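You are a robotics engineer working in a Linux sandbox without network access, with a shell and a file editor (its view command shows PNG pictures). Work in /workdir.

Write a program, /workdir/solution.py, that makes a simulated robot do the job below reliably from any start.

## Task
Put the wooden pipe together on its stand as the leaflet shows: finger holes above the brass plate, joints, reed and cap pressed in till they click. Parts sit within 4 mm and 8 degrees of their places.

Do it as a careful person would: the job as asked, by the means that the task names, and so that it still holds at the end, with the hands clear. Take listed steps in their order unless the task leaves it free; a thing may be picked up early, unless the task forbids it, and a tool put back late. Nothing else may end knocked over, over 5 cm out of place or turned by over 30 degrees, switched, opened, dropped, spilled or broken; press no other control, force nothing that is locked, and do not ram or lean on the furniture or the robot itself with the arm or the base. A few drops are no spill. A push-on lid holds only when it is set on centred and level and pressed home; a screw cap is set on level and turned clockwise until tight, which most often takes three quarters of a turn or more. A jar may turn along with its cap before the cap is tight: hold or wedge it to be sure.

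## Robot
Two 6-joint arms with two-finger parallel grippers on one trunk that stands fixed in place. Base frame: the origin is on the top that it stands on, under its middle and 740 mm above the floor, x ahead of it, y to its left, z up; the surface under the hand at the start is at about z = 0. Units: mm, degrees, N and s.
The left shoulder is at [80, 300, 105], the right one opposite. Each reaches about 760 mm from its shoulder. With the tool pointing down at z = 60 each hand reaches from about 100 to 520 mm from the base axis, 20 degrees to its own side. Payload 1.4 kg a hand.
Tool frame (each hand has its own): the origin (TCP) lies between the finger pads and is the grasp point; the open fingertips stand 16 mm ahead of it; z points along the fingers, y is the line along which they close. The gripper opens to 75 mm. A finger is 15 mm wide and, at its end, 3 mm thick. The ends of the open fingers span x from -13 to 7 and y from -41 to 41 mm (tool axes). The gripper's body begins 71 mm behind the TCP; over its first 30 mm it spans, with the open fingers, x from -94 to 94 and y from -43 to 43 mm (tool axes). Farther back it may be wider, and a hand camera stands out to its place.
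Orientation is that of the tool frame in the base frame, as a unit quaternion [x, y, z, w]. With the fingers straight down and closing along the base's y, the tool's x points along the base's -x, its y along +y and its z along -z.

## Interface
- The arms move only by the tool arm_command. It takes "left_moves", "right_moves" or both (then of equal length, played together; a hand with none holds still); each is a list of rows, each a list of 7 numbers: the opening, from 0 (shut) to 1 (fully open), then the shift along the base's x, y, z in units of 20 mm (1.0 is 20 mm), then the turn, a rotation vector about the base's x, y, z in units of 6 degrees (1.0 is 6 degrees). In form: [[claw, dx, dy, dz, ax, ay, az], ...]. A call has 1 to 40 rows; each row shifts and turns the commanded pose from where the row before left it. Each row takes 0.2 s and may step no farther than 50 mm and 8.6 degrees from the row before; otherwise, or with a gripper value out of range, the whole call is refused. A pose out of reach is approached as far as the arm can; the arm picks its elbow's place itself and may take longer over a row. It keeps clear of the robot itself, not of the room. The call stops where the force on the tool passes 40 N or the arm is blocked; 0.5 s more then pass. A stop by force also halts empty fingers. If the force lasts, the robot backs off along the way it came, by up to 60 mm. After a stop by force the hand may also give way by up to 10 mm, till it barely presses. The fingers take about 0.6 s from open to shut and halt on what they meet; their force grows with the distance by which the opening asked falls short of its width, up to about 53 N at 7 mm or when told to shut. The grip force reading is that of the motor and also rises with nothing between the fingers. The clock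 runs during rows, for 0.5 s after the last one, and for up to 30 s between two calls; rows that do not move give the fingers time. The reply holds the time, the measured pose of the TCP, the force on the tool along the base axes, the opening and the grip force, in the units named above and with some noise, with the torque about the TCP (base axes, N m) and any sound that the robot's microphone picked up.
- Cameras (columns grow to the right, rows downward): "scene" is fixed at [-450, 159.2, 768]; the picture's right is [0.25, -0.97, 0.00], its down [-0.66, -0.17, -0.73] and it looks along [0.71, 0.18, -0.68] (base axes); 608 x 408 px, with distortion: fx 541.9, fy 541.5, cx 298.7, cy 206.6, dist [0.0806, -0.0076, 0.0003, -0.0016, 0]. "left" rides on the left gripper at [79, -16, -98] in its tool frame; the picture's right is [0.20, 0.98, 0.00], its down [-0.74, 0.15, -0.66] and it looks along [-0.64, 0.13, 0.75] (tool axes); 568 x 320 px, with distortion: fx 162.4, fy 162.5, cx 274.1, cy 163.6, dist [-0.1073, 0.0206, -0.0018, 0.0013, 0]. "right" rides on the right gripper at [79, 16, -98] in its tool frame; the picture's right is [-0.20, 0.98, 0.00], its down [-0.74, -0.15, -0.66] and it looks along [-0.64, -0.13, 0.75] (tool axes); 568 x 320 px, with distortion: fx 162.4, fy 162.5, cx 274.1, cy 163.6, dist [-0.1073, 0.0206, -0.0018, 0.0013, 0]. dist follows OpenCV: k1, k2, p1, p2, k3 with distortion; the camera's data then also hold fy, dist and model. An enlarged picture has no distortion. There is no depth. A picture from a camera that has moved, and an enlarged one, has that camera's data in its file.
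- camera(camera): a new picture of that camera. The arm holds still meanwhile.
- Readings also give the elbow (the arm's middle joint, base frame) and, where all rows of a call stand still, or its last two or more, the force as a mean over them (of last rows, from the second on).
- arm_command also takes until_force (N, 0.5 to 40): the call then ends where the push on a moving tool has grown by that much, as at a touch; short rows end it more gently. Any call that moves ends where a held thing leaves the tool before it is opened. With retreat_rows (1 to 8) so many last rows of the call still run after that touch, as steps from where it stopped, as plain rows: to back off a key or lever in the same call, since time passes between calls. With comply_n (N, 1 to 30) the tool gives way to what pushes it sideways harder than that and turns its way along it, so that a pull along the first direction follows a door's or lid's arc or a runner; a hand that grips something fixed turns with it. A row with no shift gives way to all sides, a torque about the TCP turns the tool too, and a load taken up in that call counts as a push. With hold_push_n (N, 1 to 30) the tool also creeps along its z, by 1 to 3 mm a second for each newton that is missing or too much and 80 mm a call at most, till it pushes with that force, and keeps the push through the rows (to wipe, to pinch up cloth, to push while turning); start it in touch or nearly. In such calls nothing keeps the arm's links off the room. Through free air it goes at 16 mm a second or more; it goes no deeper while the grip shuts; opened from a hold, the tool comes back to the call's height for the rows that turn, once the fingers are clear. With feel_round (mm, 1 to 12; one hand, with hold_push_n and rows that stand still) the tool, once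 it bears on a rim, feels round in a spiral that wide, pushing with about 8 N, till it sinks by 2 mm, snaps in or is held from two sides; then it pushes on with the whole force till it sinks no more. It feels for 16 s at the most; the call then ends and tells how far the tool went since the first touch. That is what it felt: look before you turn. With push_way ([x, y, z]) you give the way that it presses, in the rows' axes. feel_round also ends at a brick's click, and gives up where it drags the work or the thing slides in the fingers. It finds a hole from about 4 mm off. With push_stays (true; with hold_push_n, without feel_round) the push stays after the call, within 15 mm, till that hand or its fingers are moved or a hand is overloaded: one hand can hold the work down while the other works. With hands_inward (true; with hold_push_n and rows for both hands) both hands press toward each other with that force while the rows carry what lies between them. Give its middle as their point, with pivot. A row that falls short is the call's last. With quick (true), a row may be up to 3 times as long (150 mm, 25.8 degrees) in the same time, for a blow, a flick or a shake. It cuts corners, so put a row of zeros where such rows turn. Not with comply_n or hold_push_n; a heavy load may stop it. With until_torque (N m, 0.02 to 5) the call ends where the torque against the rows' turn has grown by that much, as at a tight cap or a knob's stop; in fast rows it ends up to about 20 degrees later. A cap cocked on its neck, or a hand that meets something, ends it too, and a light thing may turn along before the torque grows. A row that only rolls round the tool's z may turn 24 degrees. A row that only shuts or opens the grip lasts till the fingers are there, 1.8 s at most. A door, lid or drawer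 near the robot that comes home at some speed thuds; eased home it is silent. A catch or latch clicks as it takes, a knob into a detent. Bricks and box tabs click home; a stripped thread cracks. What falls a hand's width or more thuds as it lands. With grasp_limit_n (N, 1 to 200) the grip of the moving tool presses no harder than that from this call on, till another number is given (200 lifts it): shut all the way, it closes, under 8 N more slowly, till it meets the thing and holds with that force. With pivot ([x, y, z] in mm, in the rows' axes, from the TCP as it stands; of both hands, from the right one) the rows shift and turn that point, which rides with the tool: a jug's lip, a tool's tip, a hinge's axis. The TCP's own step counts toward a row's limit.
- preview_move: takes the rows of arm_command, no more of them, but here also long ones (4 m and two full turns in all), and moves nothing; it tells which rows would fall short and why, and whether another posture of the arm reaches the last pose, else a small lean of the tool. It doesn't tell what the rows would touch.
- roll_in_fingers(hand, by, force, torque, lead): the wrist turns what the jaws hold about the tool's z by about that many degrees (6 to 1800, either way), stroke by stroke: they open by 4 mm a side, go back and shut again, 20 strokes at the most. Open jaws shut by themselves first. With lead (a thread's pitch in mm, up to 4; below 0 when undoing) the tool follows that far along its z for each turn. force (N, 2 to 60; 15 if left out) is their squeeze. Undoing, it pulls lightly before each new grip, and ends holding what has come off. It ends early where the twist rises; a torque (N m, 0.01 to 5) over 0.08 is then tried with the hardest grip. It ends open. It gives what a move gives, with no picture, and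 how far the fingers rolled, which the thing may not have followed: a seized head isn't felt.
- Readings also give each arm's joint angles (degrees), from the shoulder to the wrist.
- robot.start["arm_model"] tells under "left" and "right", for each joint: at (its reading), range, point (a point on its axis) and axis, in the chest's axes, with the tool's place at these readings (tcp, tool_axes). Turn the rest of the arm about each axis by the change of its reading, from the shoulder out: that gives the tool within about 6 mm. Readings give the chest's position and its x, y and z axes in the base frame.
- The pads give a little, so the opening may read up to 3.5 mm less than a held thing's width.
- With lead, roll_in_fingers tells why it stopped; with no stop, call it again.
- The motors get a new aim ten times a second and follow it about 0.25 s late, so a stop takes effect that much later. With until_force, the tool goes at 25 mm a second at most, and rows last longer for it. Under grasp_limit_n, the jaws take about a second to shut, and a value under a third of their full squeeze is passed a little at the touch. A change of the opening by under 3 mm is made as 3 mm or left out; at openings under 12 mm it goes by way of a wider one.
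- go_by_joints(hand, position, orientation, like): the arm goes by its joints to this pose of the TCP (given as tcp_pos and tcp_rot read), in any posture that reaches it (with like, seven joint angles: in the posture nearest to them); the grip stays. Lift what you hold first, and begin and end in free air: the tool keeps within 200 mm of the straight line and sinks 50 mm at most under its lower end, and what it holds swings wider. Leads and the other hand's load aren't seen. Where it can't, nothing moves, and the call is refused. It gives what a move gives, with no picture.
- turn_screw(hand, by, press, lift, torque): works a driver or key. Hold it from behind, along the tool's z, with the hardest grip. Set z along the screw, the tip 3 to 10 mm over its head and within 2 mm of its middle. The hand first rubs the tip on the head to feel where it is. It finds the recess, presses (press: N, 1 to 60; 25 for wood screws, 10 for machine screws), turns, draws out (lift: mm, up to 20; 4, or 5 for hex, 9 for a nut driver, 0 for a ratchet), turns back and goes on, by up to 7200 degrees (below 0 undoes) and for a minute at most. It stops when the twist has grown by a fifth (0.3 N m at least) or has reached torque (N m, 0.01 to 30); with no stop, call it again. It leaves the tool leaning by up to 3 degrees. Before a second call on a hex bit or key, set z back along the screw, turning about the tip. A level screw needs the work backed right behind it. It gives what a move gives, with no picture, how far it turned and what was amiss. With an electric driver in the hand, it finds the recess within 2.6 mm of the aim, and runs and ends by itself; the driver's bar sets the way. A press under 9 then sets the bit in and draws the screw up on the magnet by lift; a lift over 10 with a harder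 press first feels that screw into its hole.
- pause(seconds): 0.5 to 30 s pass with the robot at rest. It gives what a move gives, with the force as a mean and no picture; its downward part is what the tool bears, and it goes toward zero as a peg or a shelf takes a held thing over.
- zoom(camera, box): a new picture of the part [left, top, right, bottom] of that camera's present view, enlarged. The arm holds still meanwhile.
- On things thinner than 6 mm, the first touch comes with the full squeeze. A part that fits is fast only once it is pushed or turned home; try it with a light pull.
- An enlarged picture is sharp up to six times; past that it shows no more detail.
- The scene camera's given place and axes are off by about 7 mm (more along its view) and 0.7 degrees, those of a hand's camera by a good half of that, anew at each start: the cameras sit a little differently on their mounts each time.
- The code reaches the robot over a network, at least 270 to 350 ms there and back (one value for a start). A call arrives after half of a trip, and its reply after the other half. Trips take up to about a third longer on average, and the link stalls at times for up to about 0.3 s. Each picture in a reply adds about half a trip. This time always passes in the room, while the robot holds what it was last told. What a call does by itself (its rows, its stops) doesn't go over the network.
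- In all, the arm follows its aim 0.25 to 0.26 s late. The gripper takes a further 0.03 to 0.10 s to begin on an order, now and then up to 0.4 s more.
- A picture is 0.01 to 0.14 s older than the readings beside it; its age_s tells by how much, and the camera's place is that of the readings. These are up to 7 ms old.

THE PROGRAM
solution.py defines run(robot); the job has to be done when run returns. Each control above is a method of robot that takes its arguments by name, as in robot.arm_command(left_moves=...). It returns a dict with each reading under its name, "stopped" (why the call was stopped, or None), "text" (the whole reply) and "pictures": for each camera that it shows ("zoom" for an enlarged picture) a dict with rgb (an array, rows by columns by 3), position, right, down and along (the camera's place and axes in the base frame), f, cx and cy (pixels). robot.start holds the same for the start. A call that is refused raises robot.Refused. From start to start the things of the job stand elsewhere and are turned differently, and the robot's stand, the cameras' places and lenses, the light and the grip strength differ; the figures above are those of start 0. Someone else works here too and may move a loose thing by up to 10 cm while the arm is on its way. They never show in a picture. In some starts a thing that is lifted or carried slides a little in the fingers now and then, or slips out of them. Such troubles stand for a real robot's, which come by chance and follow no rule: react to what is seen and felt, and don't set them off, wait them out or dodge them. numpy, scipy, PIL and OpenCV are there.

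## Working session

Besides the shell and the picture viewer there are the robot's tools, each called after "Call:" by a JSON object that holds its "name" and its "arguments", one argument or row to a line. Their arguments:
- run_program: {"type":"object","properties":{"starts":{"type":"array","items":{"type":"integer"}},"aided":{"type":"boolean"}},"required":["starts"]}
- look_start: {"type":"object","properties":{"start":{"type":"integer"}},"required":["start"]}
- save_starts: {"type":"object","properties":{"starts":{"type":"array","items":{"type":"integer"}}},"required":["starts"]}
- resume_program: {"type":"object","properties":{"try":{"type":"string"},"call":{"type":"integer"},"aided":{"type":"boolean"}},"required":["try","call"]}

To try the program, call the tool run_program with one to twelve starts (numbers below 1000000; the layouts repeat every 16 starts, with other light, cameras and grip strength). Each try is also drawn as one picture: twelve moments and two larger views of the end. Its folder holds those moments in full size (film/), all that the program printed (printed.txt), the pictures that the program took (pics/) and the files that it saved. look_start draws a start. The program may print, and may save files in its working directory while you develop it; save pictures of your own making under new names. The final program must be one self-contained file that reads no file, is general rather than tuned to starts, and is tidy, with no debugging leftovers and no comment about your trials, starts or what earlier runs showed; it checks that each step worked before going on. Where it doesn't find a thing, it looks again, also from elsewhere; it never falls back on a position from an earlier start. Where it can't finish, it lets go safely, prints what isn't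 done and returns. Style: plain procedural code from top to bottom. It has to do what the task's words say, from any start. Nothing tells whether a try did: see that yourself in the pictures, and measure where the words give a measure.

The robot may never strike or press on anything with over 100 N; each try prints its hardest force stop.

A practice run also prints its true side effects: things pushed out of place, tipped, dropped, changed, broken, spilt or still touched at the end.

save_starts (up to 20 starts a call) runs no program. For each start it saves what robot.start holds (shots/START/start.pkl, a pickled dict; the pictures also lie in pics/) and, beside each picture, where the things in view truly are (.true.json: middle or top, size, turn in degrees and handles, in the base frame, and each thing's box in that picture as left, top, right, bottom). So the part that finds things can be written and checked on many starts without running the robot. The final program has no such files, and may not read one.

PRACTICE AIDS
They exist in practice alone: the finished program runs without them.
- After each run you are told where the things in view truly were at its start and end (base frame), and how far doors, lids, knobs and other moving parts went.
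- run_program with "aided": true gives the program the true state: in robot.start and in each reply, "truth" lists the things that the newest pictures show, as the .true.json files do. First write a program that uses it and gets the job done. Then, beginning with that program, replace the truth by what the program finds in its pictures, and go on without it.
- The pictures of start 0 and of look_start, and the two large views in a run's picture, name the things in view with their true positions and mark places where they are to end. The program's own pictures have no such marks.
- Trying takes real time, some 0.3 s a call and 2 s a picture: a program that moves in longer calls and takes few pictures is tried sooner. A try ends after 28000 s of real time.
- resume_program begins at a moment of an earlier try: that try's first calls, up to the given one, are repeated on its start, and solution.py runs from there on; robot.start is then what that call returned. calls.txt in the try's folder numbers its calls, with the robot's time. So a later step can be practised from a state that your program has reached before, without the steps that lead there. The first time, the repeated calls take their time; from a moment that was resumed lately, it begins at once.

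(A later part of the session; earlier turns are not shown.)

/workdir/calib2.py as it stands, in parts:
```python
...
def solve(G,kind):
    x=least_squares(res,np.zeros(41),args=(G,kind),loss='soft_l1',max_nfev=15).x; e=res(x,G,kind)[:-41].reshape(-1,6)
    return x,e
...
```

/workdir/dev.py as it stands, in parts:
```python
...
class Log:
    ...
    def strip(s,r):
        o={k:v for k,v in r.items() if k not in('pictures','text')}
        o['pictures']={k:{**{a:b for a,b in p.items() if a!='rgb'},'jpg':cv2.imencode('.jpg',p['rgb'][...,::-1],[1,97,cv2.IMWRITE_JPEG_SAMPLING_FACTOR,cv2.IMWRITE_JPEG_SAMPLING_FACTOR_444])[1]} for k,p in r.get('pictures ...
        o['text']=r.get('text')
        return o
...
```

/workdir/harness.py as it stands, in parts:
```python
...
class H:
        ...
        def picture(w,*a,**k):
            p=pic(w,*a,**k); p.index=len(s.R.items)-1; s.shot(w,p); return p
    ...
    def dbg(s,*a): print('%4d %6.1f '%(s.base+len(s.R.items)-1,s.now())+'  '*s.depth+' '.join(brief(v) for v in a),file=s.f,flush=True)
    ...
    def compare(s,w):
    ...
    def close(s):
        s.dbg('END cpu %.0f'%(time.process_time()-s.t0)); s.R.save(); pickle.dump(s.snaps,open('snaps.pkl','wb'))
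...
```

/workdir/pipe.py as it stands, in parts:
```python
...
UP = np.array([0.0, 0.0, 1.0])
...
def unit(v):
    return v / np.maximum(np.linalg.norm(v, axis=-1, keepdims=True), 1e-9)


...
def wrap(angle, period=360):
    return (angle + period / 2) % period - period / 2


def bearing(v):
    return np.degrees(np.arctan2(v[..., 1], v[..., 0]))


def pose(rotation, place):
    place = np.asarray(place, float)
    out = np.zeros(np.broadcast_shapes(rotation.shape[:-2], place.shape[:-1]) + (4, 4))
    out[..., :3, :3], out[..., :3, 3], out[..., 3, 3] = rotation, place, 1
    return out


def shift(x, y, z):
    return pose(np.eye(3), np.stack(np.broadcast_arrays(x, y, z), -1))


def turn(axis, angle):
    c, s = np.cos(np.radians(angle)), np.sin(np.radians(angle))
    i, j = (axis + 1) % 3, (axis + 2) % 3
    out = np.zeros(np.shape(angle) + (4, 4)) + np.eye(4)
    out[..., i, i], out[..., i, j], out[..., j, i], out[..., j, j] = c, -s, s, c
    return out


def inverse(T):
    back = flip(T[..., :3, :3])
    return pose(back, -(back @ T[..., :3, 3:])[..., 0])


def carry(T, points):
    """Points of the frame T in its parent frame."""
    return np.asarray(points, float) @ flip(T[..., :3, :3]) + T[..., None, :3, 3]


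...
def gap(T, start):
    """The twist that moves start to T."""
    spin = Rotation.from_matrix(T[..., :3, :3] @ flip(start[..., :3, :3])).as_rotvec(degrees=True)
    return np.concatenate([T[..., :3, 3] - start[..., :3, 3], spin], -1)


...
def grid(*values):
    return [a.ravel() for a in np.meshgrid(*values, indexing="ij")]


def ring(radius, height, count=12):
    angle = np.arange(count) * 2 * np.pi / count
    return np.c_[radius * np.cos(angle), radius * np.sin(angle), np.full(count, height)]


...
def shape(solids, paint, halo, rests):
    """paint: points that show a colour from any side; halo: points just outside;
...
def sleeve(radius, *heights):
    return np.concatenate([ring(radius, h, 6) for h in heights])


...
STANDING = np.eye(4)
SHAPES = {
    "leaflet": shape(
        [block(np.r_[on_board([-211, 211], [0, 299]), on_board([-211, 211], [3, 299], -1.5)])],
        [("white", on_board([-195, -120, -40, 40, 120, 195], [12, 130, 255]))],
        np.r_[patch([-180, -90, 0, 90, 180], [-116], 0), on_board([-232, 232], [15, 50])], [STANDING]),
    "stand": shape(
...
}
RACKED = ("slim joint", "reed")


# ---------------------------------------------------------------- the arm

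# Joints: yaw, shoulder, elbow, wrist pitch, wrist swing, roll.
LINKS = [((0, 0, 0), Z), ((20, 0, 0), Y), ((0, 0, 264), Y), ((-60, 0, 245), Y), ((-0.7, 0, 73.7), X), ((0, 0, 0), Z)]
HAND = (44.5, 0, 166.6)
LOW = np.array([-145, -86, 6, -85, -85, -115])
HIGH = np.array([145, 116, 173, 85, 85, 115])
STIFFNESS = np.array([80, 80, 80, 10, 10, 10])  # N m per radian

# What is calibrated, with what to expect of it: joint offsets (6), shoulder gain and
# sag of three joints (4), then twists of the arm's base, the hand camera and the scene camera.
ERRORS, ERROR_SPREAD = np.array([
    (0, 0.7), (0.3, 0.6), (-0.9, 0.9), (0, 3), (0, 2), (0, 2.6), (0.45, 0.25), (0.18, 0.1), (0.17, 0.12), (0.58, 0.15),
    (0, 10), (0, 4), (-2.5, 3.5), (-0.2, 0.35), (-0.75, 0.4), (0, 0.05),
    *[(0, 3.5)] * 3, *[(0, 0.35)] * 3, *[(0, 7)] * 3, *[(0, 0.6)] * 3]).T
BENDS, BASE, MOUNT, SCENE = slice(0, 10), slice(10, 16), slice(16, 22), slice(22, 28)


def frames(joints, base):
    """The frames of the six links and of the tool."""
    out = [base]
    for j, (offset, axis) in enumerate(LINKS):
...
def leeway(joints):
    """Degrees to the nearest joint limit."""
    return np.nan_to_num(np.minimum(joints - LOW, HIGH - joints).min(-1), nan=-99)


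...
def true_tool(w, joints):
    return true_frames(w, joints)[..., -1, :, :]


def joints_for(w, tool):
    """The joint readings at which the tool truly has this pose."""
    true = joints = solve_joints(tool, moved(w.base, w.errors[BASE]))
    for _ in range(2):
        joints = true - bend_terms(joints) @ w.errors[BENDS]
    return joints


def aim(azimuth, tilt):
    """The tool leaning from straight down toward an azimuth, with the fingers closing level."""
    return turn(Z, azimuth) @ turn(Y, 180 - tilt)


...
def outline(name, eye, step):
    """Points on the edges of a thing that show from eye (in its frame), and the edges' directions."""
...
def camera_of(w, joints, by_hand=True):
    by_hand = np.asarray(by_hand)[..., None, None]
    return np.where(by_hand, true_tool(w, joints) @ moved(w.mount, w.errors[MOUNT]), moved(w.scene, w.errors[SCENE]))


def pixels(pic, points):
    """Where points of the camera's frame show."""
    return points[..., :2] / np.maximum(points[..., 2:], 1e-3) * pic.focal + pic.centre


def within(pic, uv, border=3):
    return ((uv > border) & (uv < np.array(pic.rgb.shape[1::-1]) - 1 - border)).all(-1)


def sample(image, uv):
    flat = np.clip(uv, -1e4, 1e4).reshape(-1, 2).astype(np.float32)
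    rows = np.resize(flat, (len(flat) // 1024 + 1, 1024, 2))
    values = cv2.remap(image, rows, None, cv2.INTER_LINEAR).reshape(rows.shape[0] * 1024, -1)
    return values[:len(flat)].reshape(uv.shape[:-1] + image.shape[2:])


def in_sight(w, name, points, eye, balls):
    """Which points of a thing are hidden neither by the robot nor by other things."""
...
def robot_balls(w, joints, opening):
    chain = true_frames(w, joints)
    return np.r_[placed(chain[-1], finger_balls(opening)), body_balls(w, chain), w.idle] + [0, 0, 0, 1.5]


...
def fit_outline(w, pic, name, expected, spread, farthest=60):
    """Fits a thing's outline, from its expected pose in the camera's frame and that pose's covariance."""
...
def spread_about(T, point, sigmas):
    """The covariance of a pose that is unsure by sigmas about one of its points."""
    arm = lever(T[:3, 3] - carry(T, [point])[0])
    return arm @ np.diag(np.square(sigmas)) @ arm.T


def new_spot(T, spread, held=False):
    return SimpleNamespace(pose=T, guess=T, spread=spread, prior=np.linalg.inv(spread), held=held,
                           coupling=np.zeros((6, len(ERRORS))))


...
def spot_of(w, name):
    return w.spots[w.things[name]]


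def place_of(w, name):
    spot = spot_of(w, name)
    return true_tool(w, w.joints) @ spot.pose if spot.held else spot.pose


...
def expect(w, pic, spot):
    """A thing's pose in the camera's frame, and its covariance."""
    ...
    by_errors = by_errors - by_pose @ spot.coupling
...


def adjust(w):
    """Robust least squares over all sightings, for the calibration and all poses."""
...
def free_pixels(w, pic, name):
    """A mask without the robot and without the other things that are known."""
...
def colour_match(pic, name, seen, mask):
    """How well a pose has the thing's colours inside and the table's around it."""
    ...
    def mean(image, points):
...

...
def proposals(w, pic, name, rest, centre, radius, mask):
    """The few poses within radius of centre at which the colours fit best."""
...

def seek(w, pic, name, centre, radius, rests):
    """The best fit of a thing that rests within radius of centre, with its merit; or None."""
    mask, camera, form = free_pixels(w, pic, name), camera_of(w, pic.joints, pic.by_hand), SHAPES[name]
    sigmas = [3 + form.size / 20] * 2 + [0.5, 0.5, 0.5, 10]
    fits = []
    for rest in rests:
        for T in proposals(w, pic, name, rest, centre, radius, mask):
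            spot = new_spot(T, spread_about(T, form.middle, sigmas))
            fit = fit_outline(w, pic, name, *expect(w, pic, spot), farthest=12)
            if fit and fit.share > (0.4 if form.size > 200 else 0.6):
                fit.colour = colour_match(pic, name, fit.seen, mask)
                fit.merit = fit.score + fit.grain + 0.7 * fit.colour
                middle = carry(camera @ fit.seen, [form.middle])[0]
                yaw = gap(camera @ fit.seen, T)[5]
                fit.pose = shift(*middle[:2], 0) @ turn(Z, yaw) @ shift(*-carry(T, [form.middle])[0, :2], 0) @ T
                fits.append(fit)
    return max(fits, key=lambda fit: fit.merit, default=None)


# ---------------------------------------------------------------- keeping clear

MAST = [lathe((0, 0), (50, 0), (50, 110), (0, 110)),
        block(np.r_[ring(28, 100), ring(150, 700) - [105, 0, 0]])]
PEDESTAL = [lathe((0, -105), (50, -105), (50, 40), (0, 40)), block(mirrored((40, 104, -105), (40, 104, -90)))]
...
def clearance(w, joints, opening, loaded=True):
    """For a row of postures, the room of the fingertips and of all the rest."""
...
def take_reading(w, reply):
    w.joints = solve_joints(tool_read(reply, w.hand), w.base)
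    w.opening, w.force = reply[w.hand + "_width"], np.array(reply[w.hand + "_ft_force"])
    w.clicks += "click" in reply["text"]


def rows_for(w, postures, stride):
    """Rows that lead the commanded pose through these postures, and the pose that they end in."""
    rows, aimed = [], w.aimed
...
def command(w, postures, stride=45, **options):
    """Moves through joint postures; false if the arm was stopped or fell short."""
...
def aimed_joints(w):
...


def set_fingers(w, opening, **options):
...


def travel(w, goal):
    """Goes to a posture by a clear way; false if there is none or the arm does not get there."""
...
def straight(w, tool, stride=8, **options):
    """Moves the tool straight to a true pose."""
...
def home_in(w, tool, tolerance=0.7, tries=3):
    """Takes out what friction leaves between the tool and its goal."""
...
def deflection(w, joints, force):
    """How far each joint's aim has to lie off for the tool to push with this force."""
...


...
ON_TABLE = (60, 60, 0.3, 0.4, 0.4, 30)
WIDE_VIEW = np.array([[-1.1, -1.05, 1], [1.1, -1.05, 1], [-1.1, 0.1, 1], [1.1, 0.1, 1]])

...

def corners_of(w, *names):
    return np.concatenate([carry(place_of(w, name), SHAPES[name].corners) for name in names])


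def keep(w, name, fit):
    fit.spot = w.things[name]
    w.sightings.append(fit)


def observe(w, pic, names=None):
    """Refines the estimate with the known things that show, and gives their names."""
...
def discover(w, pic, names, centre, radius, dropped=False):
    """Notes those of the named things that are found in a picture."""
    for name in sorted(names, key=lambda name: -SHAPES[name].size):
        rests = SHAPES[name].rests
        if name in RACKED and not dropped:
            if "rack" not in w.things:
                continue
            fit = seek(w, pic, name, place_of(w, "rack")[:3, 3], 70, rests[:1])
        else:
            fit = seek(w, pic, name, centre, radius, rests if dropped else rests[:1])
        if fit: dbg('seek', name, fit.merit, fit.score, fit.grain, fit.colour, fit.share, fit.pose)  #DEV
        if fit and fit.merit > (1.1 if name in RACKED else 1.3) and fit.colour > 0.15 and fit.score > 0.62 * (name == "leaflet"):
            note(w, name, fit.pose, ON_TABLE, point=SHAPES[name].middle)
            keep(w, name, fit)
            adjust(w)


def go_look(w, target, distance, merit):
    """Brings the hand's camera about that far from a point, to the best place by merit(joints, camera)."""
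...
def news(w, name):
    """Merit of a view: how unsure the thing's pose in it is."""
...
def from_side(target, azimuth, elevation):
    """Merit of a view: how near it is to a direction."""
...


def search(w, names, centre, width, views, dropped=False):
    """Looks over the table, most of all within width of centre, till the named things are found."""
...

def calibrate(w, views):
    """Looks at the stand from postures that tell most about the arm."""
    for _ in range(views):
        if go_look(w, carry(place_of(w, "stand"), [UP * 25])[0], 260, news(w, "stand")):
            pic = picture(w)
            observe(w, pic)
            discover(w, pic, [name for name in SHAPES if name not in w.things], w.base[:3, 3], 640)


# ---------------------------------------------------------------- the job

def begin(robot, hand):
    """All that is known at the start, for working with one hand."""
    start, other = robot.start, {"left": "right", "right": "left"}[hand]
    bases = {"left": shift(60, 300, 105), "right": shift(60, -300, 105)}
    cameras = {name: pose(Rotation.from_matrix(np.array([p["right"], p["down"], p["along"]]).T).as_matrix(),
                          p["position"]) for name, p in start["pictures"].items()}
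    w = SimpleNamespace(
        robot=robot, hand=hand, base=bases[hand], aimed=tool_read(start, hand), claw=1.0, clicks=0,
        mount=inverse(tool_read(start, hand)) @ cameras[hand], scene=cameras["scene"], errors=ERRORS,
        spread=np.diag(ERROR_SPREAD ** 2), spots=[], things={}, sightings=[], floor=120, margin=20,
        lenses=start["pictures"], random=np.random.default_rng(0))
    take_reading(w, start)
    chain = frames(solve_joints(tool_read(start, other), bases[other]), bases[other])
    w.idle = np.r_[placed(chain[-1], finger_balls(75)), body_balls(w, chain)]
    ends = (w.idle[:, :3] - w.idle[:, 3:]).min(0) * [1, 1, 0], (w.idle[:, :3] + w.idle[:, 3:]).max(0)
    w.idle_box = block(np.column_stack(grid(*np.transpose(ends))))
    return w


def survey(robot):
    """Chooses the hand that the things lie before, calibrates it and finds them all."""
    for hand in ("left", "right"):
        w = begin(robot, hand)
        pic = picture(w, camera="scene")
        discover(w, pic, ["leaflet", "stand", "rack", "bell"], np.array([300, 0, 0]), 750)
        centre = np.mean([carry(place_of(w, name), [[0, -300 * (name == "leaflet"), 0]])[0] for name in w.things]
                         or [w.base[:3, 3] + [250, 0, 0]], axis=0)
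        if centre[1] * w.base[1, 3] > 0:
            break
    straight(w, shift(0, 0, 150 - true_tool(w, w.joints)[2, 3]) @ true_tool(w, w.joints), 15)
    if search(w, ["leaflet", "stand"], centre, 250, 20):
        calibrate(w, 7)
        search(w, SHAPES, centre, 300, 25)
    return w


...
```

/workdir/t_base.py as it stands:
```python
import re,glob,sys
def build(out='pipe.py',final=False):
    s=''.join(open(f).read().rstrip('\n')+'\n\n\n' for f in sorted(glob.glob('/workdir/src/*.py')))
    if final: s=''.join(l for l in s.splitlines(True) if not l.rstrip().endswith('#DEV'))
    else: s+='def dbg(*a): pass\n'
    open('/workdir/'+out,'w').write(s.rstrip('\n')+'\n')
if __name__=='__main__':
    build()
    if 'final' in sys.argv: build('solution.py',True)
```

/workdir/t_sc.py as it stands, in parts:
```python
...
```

View /workdir/tmp/m.png

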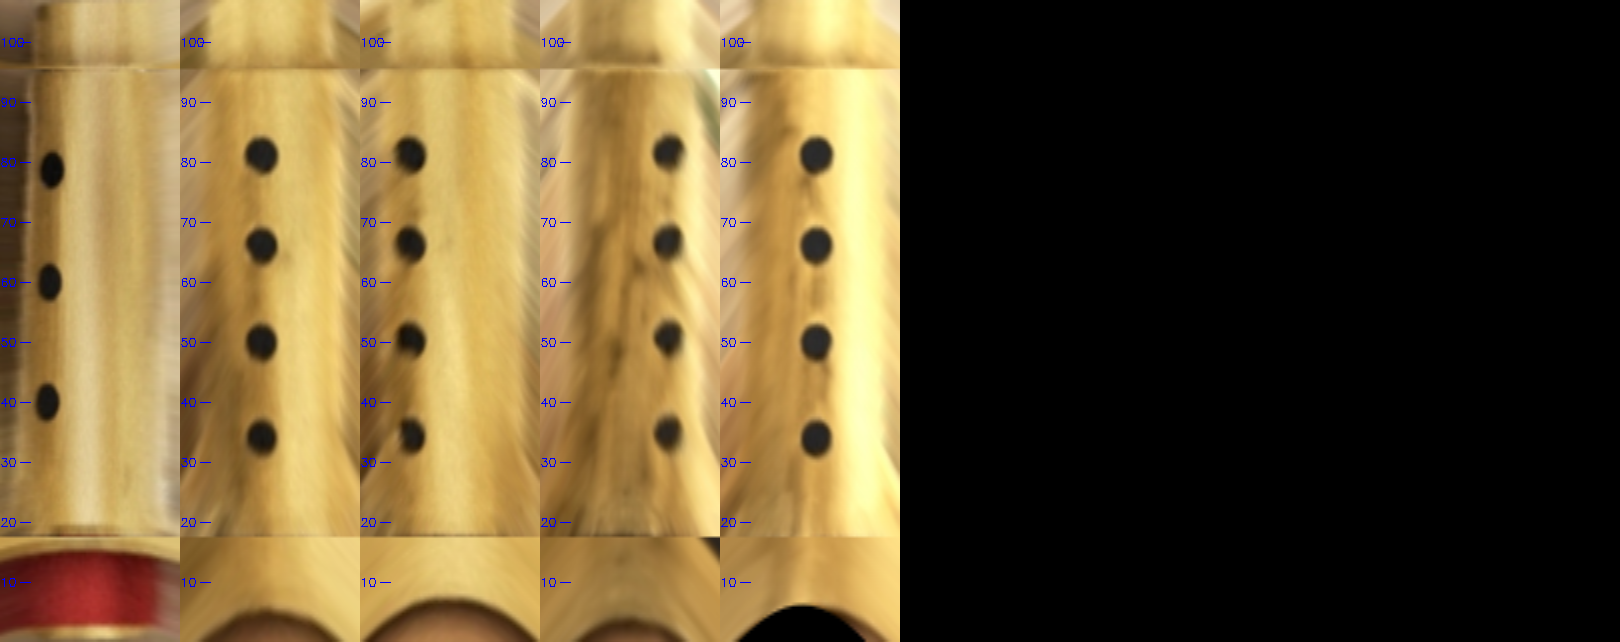

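```bash
cd /workdir && export OMP_NUM_THREADS=1; python3 - <<'E'
def sub(p,a,b,n=1):
    p='/workdir/src/'+p; s=open(p).read(); assert a in s,(p,a); open(p,'w').write(s.replace(a,b))
open('/workdir/ed.py','w').write('''def sub(p,a,b):
    import glob
    p=glob.glob('/workdir/src/'+p+'*.py')[0]; s=open(p).read(); assert s.count(a)==1,(p,s.count(a),a); open(p,'w').write(s.replace(a,b))
def func(p,name,new):
    "replace a top-level function"
    import glob,re
    p=glob.glob('/workdir/src/'+p+'*.py')[0]; s=open(p).read().rstrip('\\n')+'\\n'; m=re.search(r'^def '+name+r'\\(.*?(?=^\\S|\\Z)',s,re.S|re.M); assert m,name
    s=s[:m.start()]+(new.strip('\\n')+'\\n\\n\\n' if new.strip() else '')+s[m.end():]; open(p,'w').write(s.rstrip('\\n')+'\\n')
''')
from ed import *
sub('b_','RACKED = ("slim joint", "reed")','''RACKED = ("slim joint", "reed")
# Turns after which a thing has nearly the same outline.
TWINS = {"stand": turn(Z, np.arange(0, 360, 90)), "reed": turn(Z, np.arange(0, 180, 30)),
         "cap": np.array([STANDING, shift(0, 0, 53) @ turn(X, 180)])}
# Radius and height of each finger hole. They face a joint's -y, as the plate does the stand's.
HOLES = {"thick joint": [(14.1, 40), (13.6, 60), (13.1, 79)], "slim joint": [(12, 34), (11.7, 50), (11.4, 66), (11.1, 81)]}


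def step(on, seat, entry, width, heights, pinch=(-2, 5), squeeze=50, clicks=True):
    """A part goes on another: it meets it at the height entry and is home at seat. The fingers
    take it at one of the heights, where it has that width, with their point pinch (x, z)."""
    return SimpleNamespace(on=on, seat=seat, entry=entry, width=width, heights=heights, pinch=pinch,
                           squeeze=squeeze, clicks=clicks)


STEPS = {
    "bell": step("stand", 22, 69, 33, [42], clicks=False),
    "wide ferrule": step("bell", 52, 64, 34, [8], (1, 11.5), 25, clicks=False),
    "thick joint": step("bell", 46.6, 64, 27, [55, 70, 80]),
    "narrow ferrule": step("thick joint", 95, 107, 29, [8], (1, 11.5), 25, clicks=False),
    "slim joint": step("thick joint", 89.6, 107, 23, [42, 58, 74]),
    "reed": step("slim joint", 94, 107, 9.5, [21], (1, 12.5), 25),
    "cap": step("slim joint", 95, 137, 24, [24, 34]),
}''')
func('f_','new_spot','''
def new_spot(name, T, slack, held=False):
    """An estimate of a thing's pose, unsure by slack; a held thing's pose is in the tool's frame."""
    spread = spread_about(T, SHAPES[name].middle, slack)
    return SimpleNamespace(pose=T, guess=T, slack=slack, spread=spread, prior=np.linalg.inv(spread), held=held,
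                           coupling=np.zeros((6, len(ERRORS))), views=0)
''')
func('f_','note','''
def note(w, name, T, slack, held=False):
    """Starts a fresh estimate of a thing's pose."""
    w.spots.append(new_spot(name, T, slack, held))
    w.things[name] = len(w.spots) - 1
''')
func('g_','seek','''
def seek(w, pic, name, centre, radius, rests):
    """The best fit of a thing that rests within radius of centre, with its merit; or None."""
    mask, camera, form = free_pixels(w, pic, name), camera_of(w, pic.joints, pic.by_hand), SHAPES[name]
    slack = [3 + form.size / 20] * 2 + [0.5, 0.5, 0.5, 10]

    def fitted(T):
        fit = fit_outline(w, pic, name, *expect(w, pic, new_spot(name, T, slack)), farthest=12)
        if fit and fit.share > 0.6:
            fit.colour = colour_match(pic, name, fit.seen, mask)
            fit.merit = fit.score + fit.grain + 0.7 * fit.colour
            middle = carry(camera @ fit.seen, [form.middle])[0]
            yaw = gap(camera @ fit.seen, T)[5]
            fit.pose = shift(*middle[:2], 0) @ turn(Z, yaw) @ shift(*-carry(T, [form.middle])[0, :2], 0) @ T
            return fit
        return None

    fits = [fitted(T) for rest in rests for T in proposals(w, pic, name, rest, centre, radius, mask)]
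    for _ in range(2):
        fits = sorted(filter(None, fits), key=lambda fit: -fit.merit)
        fits += [fitted(fit.pose) for fit in fits[:2]]
    return max(filter(None, fits), key=lambda fit: fit.merit, default=None)
''')
sub('j_',' and fit.colour > 0.15 and fit.score > 0.62 * (name == "leaflet"):',' and fit.colour > 0.2:')
sub('j_','note(w, name, fit.pose, ON_TABLE, point=SHAPES[name].middle)','note(w, name, fit.pose, ON_TABLE)')
sub('j_','''    fit.spot = w.things[name]
''','''    fit.spot = w.things[name]
    spot_of(w, name).views += 1
''')
sub('j_','''WIDE_VIEW =''','''IN_HAND = (3, 0.4, 3, 1, 5, 1)
ON_PIPE = (3, 3, 3, 2, 2, 5)
WIDE_VIEW =''')
func('j_','corners_of','''
def corners_of(w, name, border=0):
    corners = carry(place_of(w, name), SHAPES[name].corners)
    return corners + border * unit(corners - corners.mean(0))


def middle_of(w, name):
    return carry(place_of(w, name), [SHAPES[name].middle])[0]
''')
func('j_','calibrate','''
def calibrate(w, views):
    """Looks at the stand from postures that tell most about the arm."""
    pics = []
    for _ in range(views):
        if go_look(w, middle_of(w, "stand"), 260, news(w, "stand")):
            pics.append(picture(w))
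            observe(w, pics[-1])
            discover(w, pics[-1], [name for name in SHAPES if name not in w.things], w.base[:3, 3], 640)
    choose_twin(w, "stand", pics)
''')
open('/workdir/src/k_close.py','w').write('''# ---------------------------------------------------------------- looking closely

def quality(fit):
    return fit.score + fit.grain if fit and fit.count > 20 else 0


def loose_fit(w, pic, name, T):
    spot = spot_of(w, name)
    slack = np.minimum(spot.slack, [5, 5, 5, 10, 10, 10])
    return fit_outline(w, pic, name, *expect(w, pic, new_spot(name, T, slack, spot.held)))


def recheck(w, pic, name):
    """Finds a thing again that may have shifted a little; false if it does not show there."""
    spot = spot_of(w, name)
    expected, spread = expect(w, pic, spot)
    near, far = fit_outline(w, pic, name, expected, spread), loose_fit(w, pic, name, spot.pose)
    fit = far if quality(far) > quality(near) + 0.1 else near
    if quality(fit) < 0.8:
        dbg('recheck', name, 'hand' if pic.by_hand else 'scene', 'FAIL', quality(near), quality(far), fit and fit.count)  #DEV
        return False
    miss = fit.offset - gap(expected, fit.about)
    surprise = miss @ np.linalg.solve(spread + np.linalg.inv(fit.information), miss)
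    before = place_of(w, name)  #DEV
    if surprise > 20:
        note(w, name, spot.pose, spot.slack, spot.held)
    keep(w, name, fit)
    adjust(w)
    dbg('recheck', name, 'hand' if pic.by_hand else 'scene', quality(near), quality(far), fit.count, 'surprise', surprise, gap(place_of(w, name), before))  #DEV
    return True


def check(w, names, points=None):
    """Looks at things with the hand's camera and, if it can, the scene's; true if each shows in one."""
    seen = set()
    for name in names[:1] if points is not None else names:
        region = corners_of(w, name, 8) if points is None else points
        for camera in (w.hand, "scene"):
            eye = camera_of(w, w.joints, camera != "scene")
            lens = w.lenses[camera]
            at = carry(inverse(eye), region)
            inside = (np.abs(at[:, :2]) < at[:, 2:] * [lens["cx"], lens["cy"]] / lens["f"]).all(1)
            if camera != "scene" or np.mean(inside & in_sight(w, name, region, eye[:3, 3], robot_balls(w, w.joints, w.opening))) > 0.2:
                pic = picture(w, region, camera)
                seen |= {other for other in ([name] if points is None else names) if recheck(w, pic, other)}
    return seen >= set(names)


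def choose_twin(w, name, pics):
    """Settles which way round a nearly symmetric thing is."""
    if name not in TWINS or not pics:
        return
    spot = spot_of(w, name)
    fits = [[loose_fit(w, pic, name, spot.pose @ twin) for pic in pics] for twin in TWINS[name]]
    merits = [sum(quality(fit) + colour_match(pic, name, fit.seen, 1) for fit, pic in zip(row, pics) if fit)
              for row in fits]
    best = int(np.argmax(merits))
    dbg('twins', name, ' '.join('%.2f' % m for m in merits))  #DEV
    if best:
        note(w, name, spot.pose @ TWINS[name][best], spot.slack, spot.held)
        for fit in fits[best]:
            if quality(fit) > 0.8:
                keep(w, name, fit)
        adjust(w)


def find_holes(w, pic, name):
    """Turns the estimate of a joint to where its finger holes show; false if they don't."""
    fit = fit_outline(w, pic, name, *expect(w, pic, spot_of(w, name)))
    if quality(fit) < 0.8:
        return False
    camera, angles = camera_of(w, pic.joints, pic.by_hand), np.arange(0, 360, 1.0)
    spots = turn(Z, angles[:, None]) @ shift(0, -np.array(HOLES[name])[:, 0], np.array(HOLES[name])[:, 1])
    disc = ring(2.2, 0, 8)[:, [0, 2, 1]]
    points = carry(spots, np.r_[disc, disc / 2, disc / 2 + 7 * UP, disc / 2 - 7 * UP])
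    uv = pixels(pic, carry(fit.seen, points.reshape(-1, 3))).reshape(points.shape[:-1] + (2,))
    light = np.log(sample(pic.tones, uv)[..., 0] + 10)
    contrast = np.minimum(light[..., 16:24].mean(-1), light[..., 24:].mean(-1)) - light[..., :16].mean(-1)
    centres = spots[..., :3, 3]
    facing = (unit(inverse(fit.seen)[:3, 3] - centres) * -spots[..., :3, 1]).sum(-1)
    shown = in_sight(w, name, carry(camera @ fit.seen, centres.reshape(-1, 3)), camera[:3, 3],
                     robot_balls(w, pic.joints, pic.opening)).reshape(facing.shape)
    shown &= (facing > 0.2) & within(pic, uv).all(-1)
    dark = (contrast * shown).sum(1) / np.maximum(shown.sum(1), 2)
    k = dark.argmax()
    dbg('holes', name, k, dark[k], facing[k].mean(), shown[k].sum())  #DEV
    if dark[k] < 0.6 or facing[k].mean() < 0.4:
        return False
    around = np.arange(-20, 21)
    angle = k + np.average(around, weights=np.maximum(dark[(k + around) % 360] - 0.6 * dark[k], 0))
    spot = spot_of(w, name)
    place = inverse(place_of(w, name)) @ camera @ fit.seen @ turn(Z, angle)
    note(w, name, spot.pose @ turn(Z, bearing(place[:3, 0])), spot.slack, spot.held)
    recheck(w, pic, name)
    dbg('holes at', wrap(angle), 'yaw', bearing(place_of(w, name)[:3, 0]), 'stand', bearing(place_of(w, "stand")[:3, 0]))  #DEV
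    return True


def inspect(w, name, elevation=55):
    """Looks at a thing from two sides; false if it is not where it was."""
    pics, azimuth = [], bearing(w.base[:3, 3] - middle_of(w, name))
    for side in (-50, 50):
        target = middle_of(w, name)
        if go_look(w, target, 130 + SHAPES[name].size, from_side(target, azimuth + side, elevation)):
            pic = picture(w, corners_of(w, name, 12))
            if recheck(w, pic, name):
                pics.append(pic)
    choose_twin(w, name, pics)
    if name in HOLES and any(find_holes(w, pic, name) for pic in pics):
        w.faced.add(name)
    return bool(pics)


def locate(w, name):
    """Makes sure where a loose thing is, searching for it if it has gone."""
    centre = w.last_seen.get(name, middle_of(w, "stand"))
    for _ in range(4):
        if name in w.things:
            if inspect(w, name):
                return True
            centre = middle_of(w, name)
            del w.things[name]
            w.faced.discard(name)
        search(w, [name], centre, 120, 14, dropped=name in w.last_seen)
    return False
''')
open('/workdir/src/l_grasp.py','w').write('''# ---------------------------------------------------------------- grasping

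AZIMUTHS = np.arange(0, 360, 10)
BACK, SPARE = 45, 16  # the fingers come from so far back, so much wider than the part


def grasps(name, spins):
    """Tool poses in a part's frame: a row for each direction round it, a column for each style."""
    tilt, height, roll = grid(np.arange(0, 91, 7.5), STEPS[name].heights, [0, 180])
    x, z = STEPS[name].pinch
    return shift(0, 0, height) @ aim(np.asarray(spins)[:, None], tilt) @ turn(Z, roll) @ shift(-x, 0, -z)


def ease(w, name, T, grips, rise):
    """How well the hand can come, take a part at T and rise, for each grasp; -inf where it can't."""
    trial = SimpleNamespace(**{**vars(w), "things": dict(w.things), "spots": list(w.spots)})
    note(trial, name, T, ON_PIPE)
    tools = T @ grips
    joints = joints_for(w, np.array([tools, tools @ shift(0, 0, -BACK), shift(0, 0, rise) @ tools]))
    play = leeway(joints).min(0)
    reached, out = play > 3, np.full(play.shape, -np.inf)
    if reached.any():
        gaps = clearance(trial, joints[:, reached].reshape(-1, 6), STEPS[name].width + SPARE)
        tips, rest = np.reshape(gaps, (2, 3, -1)).min(1)
        cost = 2 * np.exp(-play[reached] / 10) + np.exp(-tips / 2) + 3 * np.exp(-rest / 6)
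        out[reached] = np.where((tips > -0.5) & (rest > 3), -cost - np.abs(joints[0, reached, 4]) / 150, -np.inf)
    if name == "reed":
        out -= np.where(np.abs(grips[..., 1, 1]) > 0.75, 1 - np.abs(grips[..., 1, 1]), np.inf)
    return out


def spins_for(T):
    """From where a part can be taken: all round if it stands, else from above."""
    return AZIMUTHS if abs(T[2, 2]) > 0.7 else [bearing(-T[2, :3])]


def holding(w, name):
    return -5 < w.opening - STEPS[name].width < 3


def reach(w, tool, stride=8):
    """Goes straight and exactly to a tool pose."""
    done = straight(w, tool, stride)
    if done:
        home_in(w, tool)
    return done


def take(w, name, grip):
    """Closes the fingers on a part, after a last look; false if it has moved or is not between them."""
    before = place_of(w, name)
    set_fingers(w, STEPS[name].width + SPARE)
    if not travel(w, joints_for(w, before @ grip @ shift(0, 0, -BACK))) or not check(w, [name]):
        return False
    tool = place_of(w, name) @ grip
    if np.abs(gap(tool, before @ grip)).max() > 8:
        return False
    if straight(w, tool @ shift(0, 0, -BACK + 12)) and reach(w, tool):
        set_fingers(w, 0, grasp_limit_n=STEPS[name].squeeze)
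        dbg('gripped', w.opening, gap(true_tool(w, w.joints), tool))  #DEV
        if holding(w, name):
            held = inverse(true_tool(w, w.joints)) @ place_of(w, name)
            note(w, name, shift(0, -carry(held, [UP * STEPS[name].heights[0]])[0, 1], 0) @ held, IN_HAND, held=True)
            w.last_seen[name] = middle_of(w, name)
            return True
    back_off(w, name)
    return False


def back_off(w, name):
    set_fingers(w, STEPS[name].width + SPARE)
    straight(w, true_tool(w, w.joints) @ shift(0, 0, -BACK), 6)


def let_go(w, name, slack):
    note(w, name, place_of(w, name), slack)
    back_off(w, name)


def yaw_of(T):
    return bearing(T[..., :3, 0])


def facing_error(w, name, yaw):
    """How far a part with that yaw has yet to turn."""
    return wrap(yaw_of(place_of(w, "stand")) - yaw, 180 if name == "reed" else 360)


def place_for(w, name, height, yaw=0):
    """The part upright at a height over the foot of what it goes on."""
    under = place_of(w, STEPS[name].on)
    top = carry(under, [UP * SHAPES[STEPS[name].on].height])[0]
    return shift(*top[:2], under[2, 3] + height) @ turn(Z, yaw)


def plan_carry(w, name, T):
    """The best grasp for taking a part from T to its place, with the yaw that it gets there; or None."""
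    spins, rule = spins_for(T), STEPS[name]
    grips = grasps(name, spins)
    taking = ease(w, name, T, grips, 40)
    putting = ease(w, "reed" if name == "reed" else name, place_for(w, name, rule.seat), grasps(name, AZIMUTHS),
                   rule.entry - rule.seat + 20, any_side=True)
    yaws = AZIMUTHS - np.array(spins)[:, None]
    merit = taking[:, None] + putting - 0.4 * np.abs(grips[0, :, 2, 2] + 0.85)
    if name in w.faced:
        merit -= np.sqrt(np.abs(facing_error(w, name, yaws)))[..., None] / 12
    i, j, k = np.unravel_index(merit.argmax(), merit.shape)
    dbg('plan', name, merit.max(), 'pick', taking[i, k], 'put', putting[j, k], 'spin', spins[i], 'az', AZIMUTHS[j], 'tilt', np.degrees(np.arccos(-grips[0, k, 2, 2])), 'roll', k % 2 * 180, 'feasible', np.isfinite(taking).sum(), np.isfinite(putting).sum())  #DEV
    return SimpleNamespace(grip=grips[i, k], yaw=yaws[i, j], merit=merit.max()) if np.isfinite(merit.max()) else None
'''.replace('ease(w, "reed" if name == "reed" else name, place_for','ease(w, name, place_for').replace('def ease(w, name, T, grips, rise):','def ease(w, name, T, grips, rise, any_side=False):').replace('    if name == "reed":\n        out','    if name == "reed" and not any_side:\n        out'))
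open('/workdir/src/m_fit.py','w').write('''# ---------------------------------------------------------------- fitting the parts

def height_of(w, name):
    return place_of(w, name)[2, 3] - place_of(w, STEPS[name].on)[2, 3]


def tool_for(w, name, height, yaw, aside=(0, 0)):
    return shift(*aside, 0) @ place_for(w, name, height, yaw) @ inverse(spot_of(w, name).pose)


def line_up(w, name, yaw, height):
    """Brings the held part exactly over its place."""
    on = STEPS[name].on
    for _ in range(4):
        rim = place_for(w, name, SHAPES[on].height)
        if not holding(w, name) or not check(w, [name, on], carry(rim, sleeve(22, -16, 26 + height - SHAPES[on].height))):
            return False
        tool = tool_for(w, name, height, yaw)
        miss = gap(tool, true_tool(w, w.joints))
        dbg('miss', miss)  #DEV
        if not reach(w, tool, 4):
            return False
        if np.linalg.norm(miss[:2]) < 1.5:
            return True
    return False


def bear_down(w, forces, until_click=False):
    """Pushes straight down with the forces in turn. The soft joints get their aims to suit."""
    start, trim, clicks = true_tool(w, w.joints), np.zeros(6), w.clicks
    aimed = aimed_joints(w) - w.joints
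    for force in forces:
        goal = joints_for(w, shift(0, 0, true_tool(w, w.joints)[2, 3] - start[2, 3]) @ start)
        trim += 0.6 * (goal - w.joints)
        done = command(w, [goal + trim + aimed + deflection(w, goal, -force * UP)], 5)
        dbg('bear', force, gap(true_tool(w, w.joints), start), 'F', w.force, 'w', w.opening, w.clicks, done)  #DEV
        if not done or (until_click and w.clicks > clicks):
            break
    goal = joints_for(w, shift(0, 0, true_tool(w, w.joints)[2, 3] - start[2, 3]) @ start)
    command(w, np.linspace(aimed_joints(w), goal, 6)[1:], 5)
    dbg('eased', gap(true_tool(w, w.joints), start), 'F', w.force)  #DEV


def lower(w, name, yaw, low, aside):
    """Lets the held part down to a height, or till it meets something."""
    height = height_of(w, name)
    while height > low + 0.3:
        height = max(low, height - 4)
        goal = joints_for(w, tool_for(w, name, height, yaw, aside))
        lag = np.clip(aimed_joints(w) - w.joints, -0.5, 0.5)
        done = command(w, [goal + 0.6 * lag], 2)
        dbg('lower', height, gap(place_of(w, name), place_for(w, name, height, yaw)), 'F', w.force)  #DEV
        if not done or height_of(w, name) > height + 3.5:
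            break


def insert(w, name, yaw):
    """Sets the held part into or onto its place, as far as it goes lightly."""
    rule = STEPS[name]
    for aside in np.r_[[[0, 0]] * 2, ring(1.2, 0, 4)[:, :2], ring(2.2, 0, 6)[:, :2]]:
        if not line_up(w, name, yaw, rule.entry + 6):
            return False
        tool = tool_for(w, name, rule.entry + 1.5, yaw, aside)
        straight(w, tool, 3)
        home_in(w, tool, 0.35, 4)
        lower(w, name, yaw, rule.seat - 1, aside)
        bear_down(w, [2, 3])
        if height_of(w, name) < min(rule.entry, SHAPES[rule.on].height) - 4:
            return True
        straight(w, tool_for(w, name, rule.entry + 6, yaw), 4)
    return False


def bring(w, name):
    """Carries a part from where it lies to its place and lets go of it there."""
    rule, plan = STEPS[name], plan_carry(w, name, place_of(w, name))
    if not plan or not take(w, name, plan.grip):
        return False
    straight(w, shift(0, 0, 40) @ true_tool(w, w.joints), 6)
    check(w, [name])
    if travel(w, joints_for(w, tool_for(w, name, rule.entry + 20, plan.yaw))) and check(w, [name]):
        if insert(w, name, plan.yaw):
            let_go(w, name, ON_PIPE)
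            return True
    raise RuntimeError("can't place the " + name)


def measure_facing(w, name):
    """Looks at a part on the pipe from round about till it is known which way it faces."""
    target = middle_of(w, name)
    near = bearing(w.base[:3, 3] - target)
    sides = [yaw_of(place_of(w, name)) - 90] * (name in w.faced) + [near, near + 90, near - 90, near + 170, near - 170]
    for side in sides:
        if go_look(w, target, 170, from_side(target, side, 20)):
            for camera in (w.hand, "scene"):
                pic = picture(w, corners_of(w, name, 8), camera)
                if recheck(w, pic, name) and find_holes(w, pic, name):
                    w.faced.add(name)
                    return True
    return False


def stroke(w, name, angle):
    """Turns a part in its socket, by the angle or by as much of it as the arm can."""
    T = place_of(w, name)
    grips = grasps(name, AZIMUTHS)
    each = merit = ease(w, name, T, grips, 0)
    merits = []
    for count in range(1, int(abs(angle) // 10) + 2):
        merit = np.minimum(merit, np.roll(each, -count * int(np.sign(angle)), 0))
        merits.append(merit + min(10 * count, abs(angle)) / 40 + 1.5 * (10 * count > abs(angle)))
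    count, i, k = np.unravel_index(np.argmax(merits), np.shape(merits))
    angle = np.clip(angle, -10 * (count + 1), 10 * (count + 1))
    dbg('stroke', angle, np.max(merits), 'az', AZIMUTHS[i], 'tilt', np.degrees(np.arccos(-grips[0, k, 2, 2])))  #DEV
    if not np.isfinite(np.max(merits)) or not take(w, name, grips[i, k]):
        return False
    axis = shift(*middle_of(w, name))
    tools = axis @ turn(Z, np.linspace(0, angle, int(abs(angle) / 3) + 3)) @ inverse(axis) @ true_tool(w, w.joints)
    if command(w, joints_for(w, tools)):
        home_in(w, tools[-1])
    dbg('turned', gap(true_tool(w, w.joints), tools[-1]), 'F', w.force)  #DEV
    let_go(w, name, ON_PIPE)
    return True


def face(w, name):
    """Turns a joint till its finger holes are over the plate."""
    for _ in range(8):
        if (name not in w.faced or abs(facing_error(w, name, yaw_of(place_of(w, name)))) < 30) and not measure_facing(w, name):
            return False
        error = facing_error(w, name, yaw_of(place_of(w, name)))
        if abs(error) < 2.5:
            return True
        stroke(w, name, error)
    return False


def press(w, name):
    """Presses a part in till it clicks."""
    T, clicks = place_of(w, name), w.clicks
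    grips = grasps(name, AZIMUTHS)
    joints = joints_for(w, T @ grips)
    give = deflection(w, joints, -36 * UP)
    merit = np.where(leeway(joints + give) > 0, ease(w, name, T, grips, 0) - np.abs(give).sum(-1) / 30, -np.inf)
    i, k = np.unravel_index(merit.argmax(), merit.shape)
    dbg('press', merit.max(), 'az', AZIMUTHS[i], 'tilt', np.degrees(np.arccos(-grips[0, k, 2, 2])), give[i, k])  #DEV
    if not np.isfinite(merit.max()) or not take(w, name, grips[i, k]):
        return False
    bear_down(w, np.arange(3, 37, 3), until_click=True)
    let_go(w, name, ON_PIPE)
    return w.clicks > clicks


def fit_part(w, name):
    if locate(w, name) and bring(w, name):
        inspect(w, name, 20)
        dbg('height', name, height_of(w, name), STEPS[name].seat)  #DEV
        if name in HOLES:
            face(w, name)
        if STEPS[name].clicks:
            press(w, name)
            inspect(w, name, 20)
            dbg('height', name, height_of(w, name), STEPS[name].seat)  #DEV
        return True
    return False
''')
sub('z_','things={}, sightings=[],','things={}, sightings=[], faced={"reed"}, last_seen={},')
sub('z_','''        search(w, SHAPES, centre, 300, 25)
''','''        search(w, SHAPES, centre, 300, 25)
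    w.floor, w.margin = 0, 15
''')
sub('i_','''    w.clicks += "click" in reply["text"]
''','''    w.clicks += "click" in reply["text"]
    for line in reply["text"].split("\\n"):  #DEV
        if line and not line.startswith(("left", "right", "chest", "t:")): dbg('TEXT', line[:200])  #DEV
''')
E
python3 t_base.py;  python3 t_sc.py | cut -c1-50 | paste - - - -
cat > solution.py <<'E'
import sys; sys.path.insert(0,'/workdir')
from harness import *
TR='survey search calibrate fit_part locate inspect bring take line_up insert let_go measure_facing stroke face press'.split(); Q='go_look travel observe'.split()
def run(robot):
    h=H(robot,TR+Q,quiet=Q,checkpoints=['fit_part','face','press'])
    try:
        w=P.survey(h.R); print(h.compare(w))
        for n in list(P.STEPS)[:3]:
            if not P.fit_part(w,n): print('failed',n); break
        h.check(w)
    except Exception: h.dbg(traceback.format_exc()); print(traceback.format_exc()[-400:])
    h.close()
E
```

```text
0 | leaf 0.90 0.62 0.56 e=[-8 -3 -1] 0.9s | stan 0	1 | leaf 0.90 0.67 0.76 e=[ 1  4  0] 1.2s | stan 0	2 | leaf 0.77 0.66 0.67 e=[31 -7  1] 1.4s | stan 0	3 | leaf 0.96 0.76 0.62 e=[ 9 -1  0] 1.2s | stan 0
4 | leaf 0.97 0.77 0.70 e=[ 7  3 -1] 0.9s | stan 0	5 | leaf 0.86 0.59 0.71 e=[ 5  1 -1] 1.0s | stan 0	6 | leaf 0.89 0.63 0.75 e=[ 0 -2  0] 1.2s | stan 0	7 | leaf 0.96 0.68 0.65 e=[-26   7   0] 1.2s | sta
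8 | leaf 0.91 0.63 0.70 e=[-2 -5 -1] 0.8s | stan 0	9 | leaf 0.87 0.65 0.81 e=[-8 17  0] 0.8s | stan 0	10 | leaf 0.91 0.68 0.78 e=[-10 -19   0] 0.8s | st	11 | leaf 0.85 0.57 0.70 e=[ 12   2   0] 1.0s | st
12 | leaf 0.76 0.55 0.57 e=? 0.9s | stan 0.89 0.63	13 | leaf 0.94 0.68 0.73 e=[19 -9  0] 1.0s | stan 	14 | leaf 0.58 0.38 0.70 e=[ 27 -22   2] 0.9s | st	15 | leaf 0.92 0.70 0.71 e=? 0.8s | stan 0.82 0.60
```

Call:
{"name": "run_program", "arguments": {
  "starts": [8,4],
  "aided": true
}}

```text
start 8: the program ran to its end; ended at 225 s after 152 calls; force stops 0; side effects: none; picture: runs/008_start8/film.png
truly, at the start (base frame, mm): pipe stand middle [299.0, -243.0, 34.0], turned 28.0 degrees; pipe bell middle [201.0, -113.0, 32.0], turned -172.0 degrees; wide ferrule middle [148.0, -184.0, 6.0], turned 116.0 degrees; narrow ferrule middle [355.0, -99.0, 6.0], turned -47.0 degrees; thick pipe joint middle [197.0, -354.0, 15.0], turned 101.0 degrees; slim pipe joint middle [379.0, -453.0, 61.0], turned -78.0 degrees; cane reed middle [422.0, -493.0, 33.0], turned -43.0 degrees; reed cap middle [313.0, -575.0, 12.0], turned 156.0 degrees; joint rack middle [379.0, -453.0, 12.0], turned -43.0 degrees; leaflet middle [560.0, -63.0, 133.0], turned -44.0 degrees
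truly, at the end (base frame, mm): pipe stand middle [299.0, -243.0, 34.0], turned 28.0 degrees; pipe bell middle [299.0, -242.0, 56.0], turned 151.0 degrees; wide ferrule middle [299.0, -241.0, 82.0], turned 114.0 degrees; narrow ferrule middle [355.0, -99.0, 6.0], turned -47.0 degrees; thick pipe joint middle [197.0, -354.0, 15.0], turned 101.0 degrees; slim pipe joint middle [379.0, -453.0, 61.0], turned -78.0 degrees; cane reed middle [422.0, -493.0, 33.0], turned -43.0 degrees; reed cap middle [313.0, -575.0, 12.0], turned 156.0 degrees; joint rack middle [379.0, -453.0, 12.0], turned -43.0 degrees; leaflet middle [560.0, -63.0, 133.0], turned -44.0 degrees
leafl 13.8/-0.5 t0 y2|stand 5.4/0.1 t0 y2|rack 3.7/0.0 t0 y-179|bell 10.9/0.0 t0|wide  26.6/0.0 t0|thick 2.6/-0.0 t86|narro 10.1/-0.0 t0|slim  2.7/-0.6 t0|reed 0.2/-0.5 t0 y-173|cap 322.2/-0.0 t46
failed thick joint

start 4: the program ran to its end; ended at 358 s after 236 calls; force stops 1, the hardest at 53 N; side effects: bb bell on the floor; bb ring1 on the floor; bb lower on the floor; picture: runs/008_start4/film.png
truly, at the start (base frame, mm): pipe stand middle [260.0, 452.0, 34.0], turned -48.0 degrees; pipe bell middle [394.0, 618.0, 32.0], turned -116.0 degrees; wide ferrule middle [495.0, 403.0, 6.0], turned 13.0 degrees; narrow ferrule middle [391.0, 466.0, 6.0], turned 112.0 degrees; thick pipe joint middle [302.0, 248.0, 15.0], turned 131.0 degrees; slim pipe joint middle [156.0, 201.0, 61.0], turned -134.0 degrees; cane reed middle [147.0, 144.0, 33.0], turned -99.0 degrees; reed cap middle [423.0, 351.0, 12.0], turned 85.0 degrees; joint rack middle [156.0, 201.0, 12.0], turned -99.0 degrees; leaflet middle [540.0, 73.0, 133.0], turned -125.0 degrees
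truly, at the end (base frame, mm): pipe stand middle [260.0, 452.0, 34.0], turned -48.0 degrees; pipe bell middle [-63.0, 810.0, -712.0], turned -146.0 degrees; narrow ferrule middle [391.0, 466.0, 6.0], turned 112.0 degrees; thick pipe joint middle [-100.0, 869.0, -722.0], turned -150.0 degrees; slim pipe joint middle [156.0, 201.0, 61.0], turned -134.0 degrees; cane reed middle [147.0, 144.0, 33.0], turned -99.0 degrees; reed cap middle [423.0, 351.0, 12.0], turned 85.0 degrees; joint rack middle [156.0, 201.0, 12.0], turned -99.0 degrees; leaflet middle [540.0, 73.0, 133.0], turned -125.0 degrees
leafl 3.3/-0.5 t0 y0|stand 0.8/0.2 t0 y-0|rack 5.5/0.0 t0 y-180|bell 1.4/-0.1 t0|wide  3.9/-0.1 t0|thick 1.9/-0.0 t2|narro 1.1/-0.0 t0|slim  2.4/-0.5 t0|reed 2.8/-0.5 t0 y-174|cap 0.5/-0.0 t1
```

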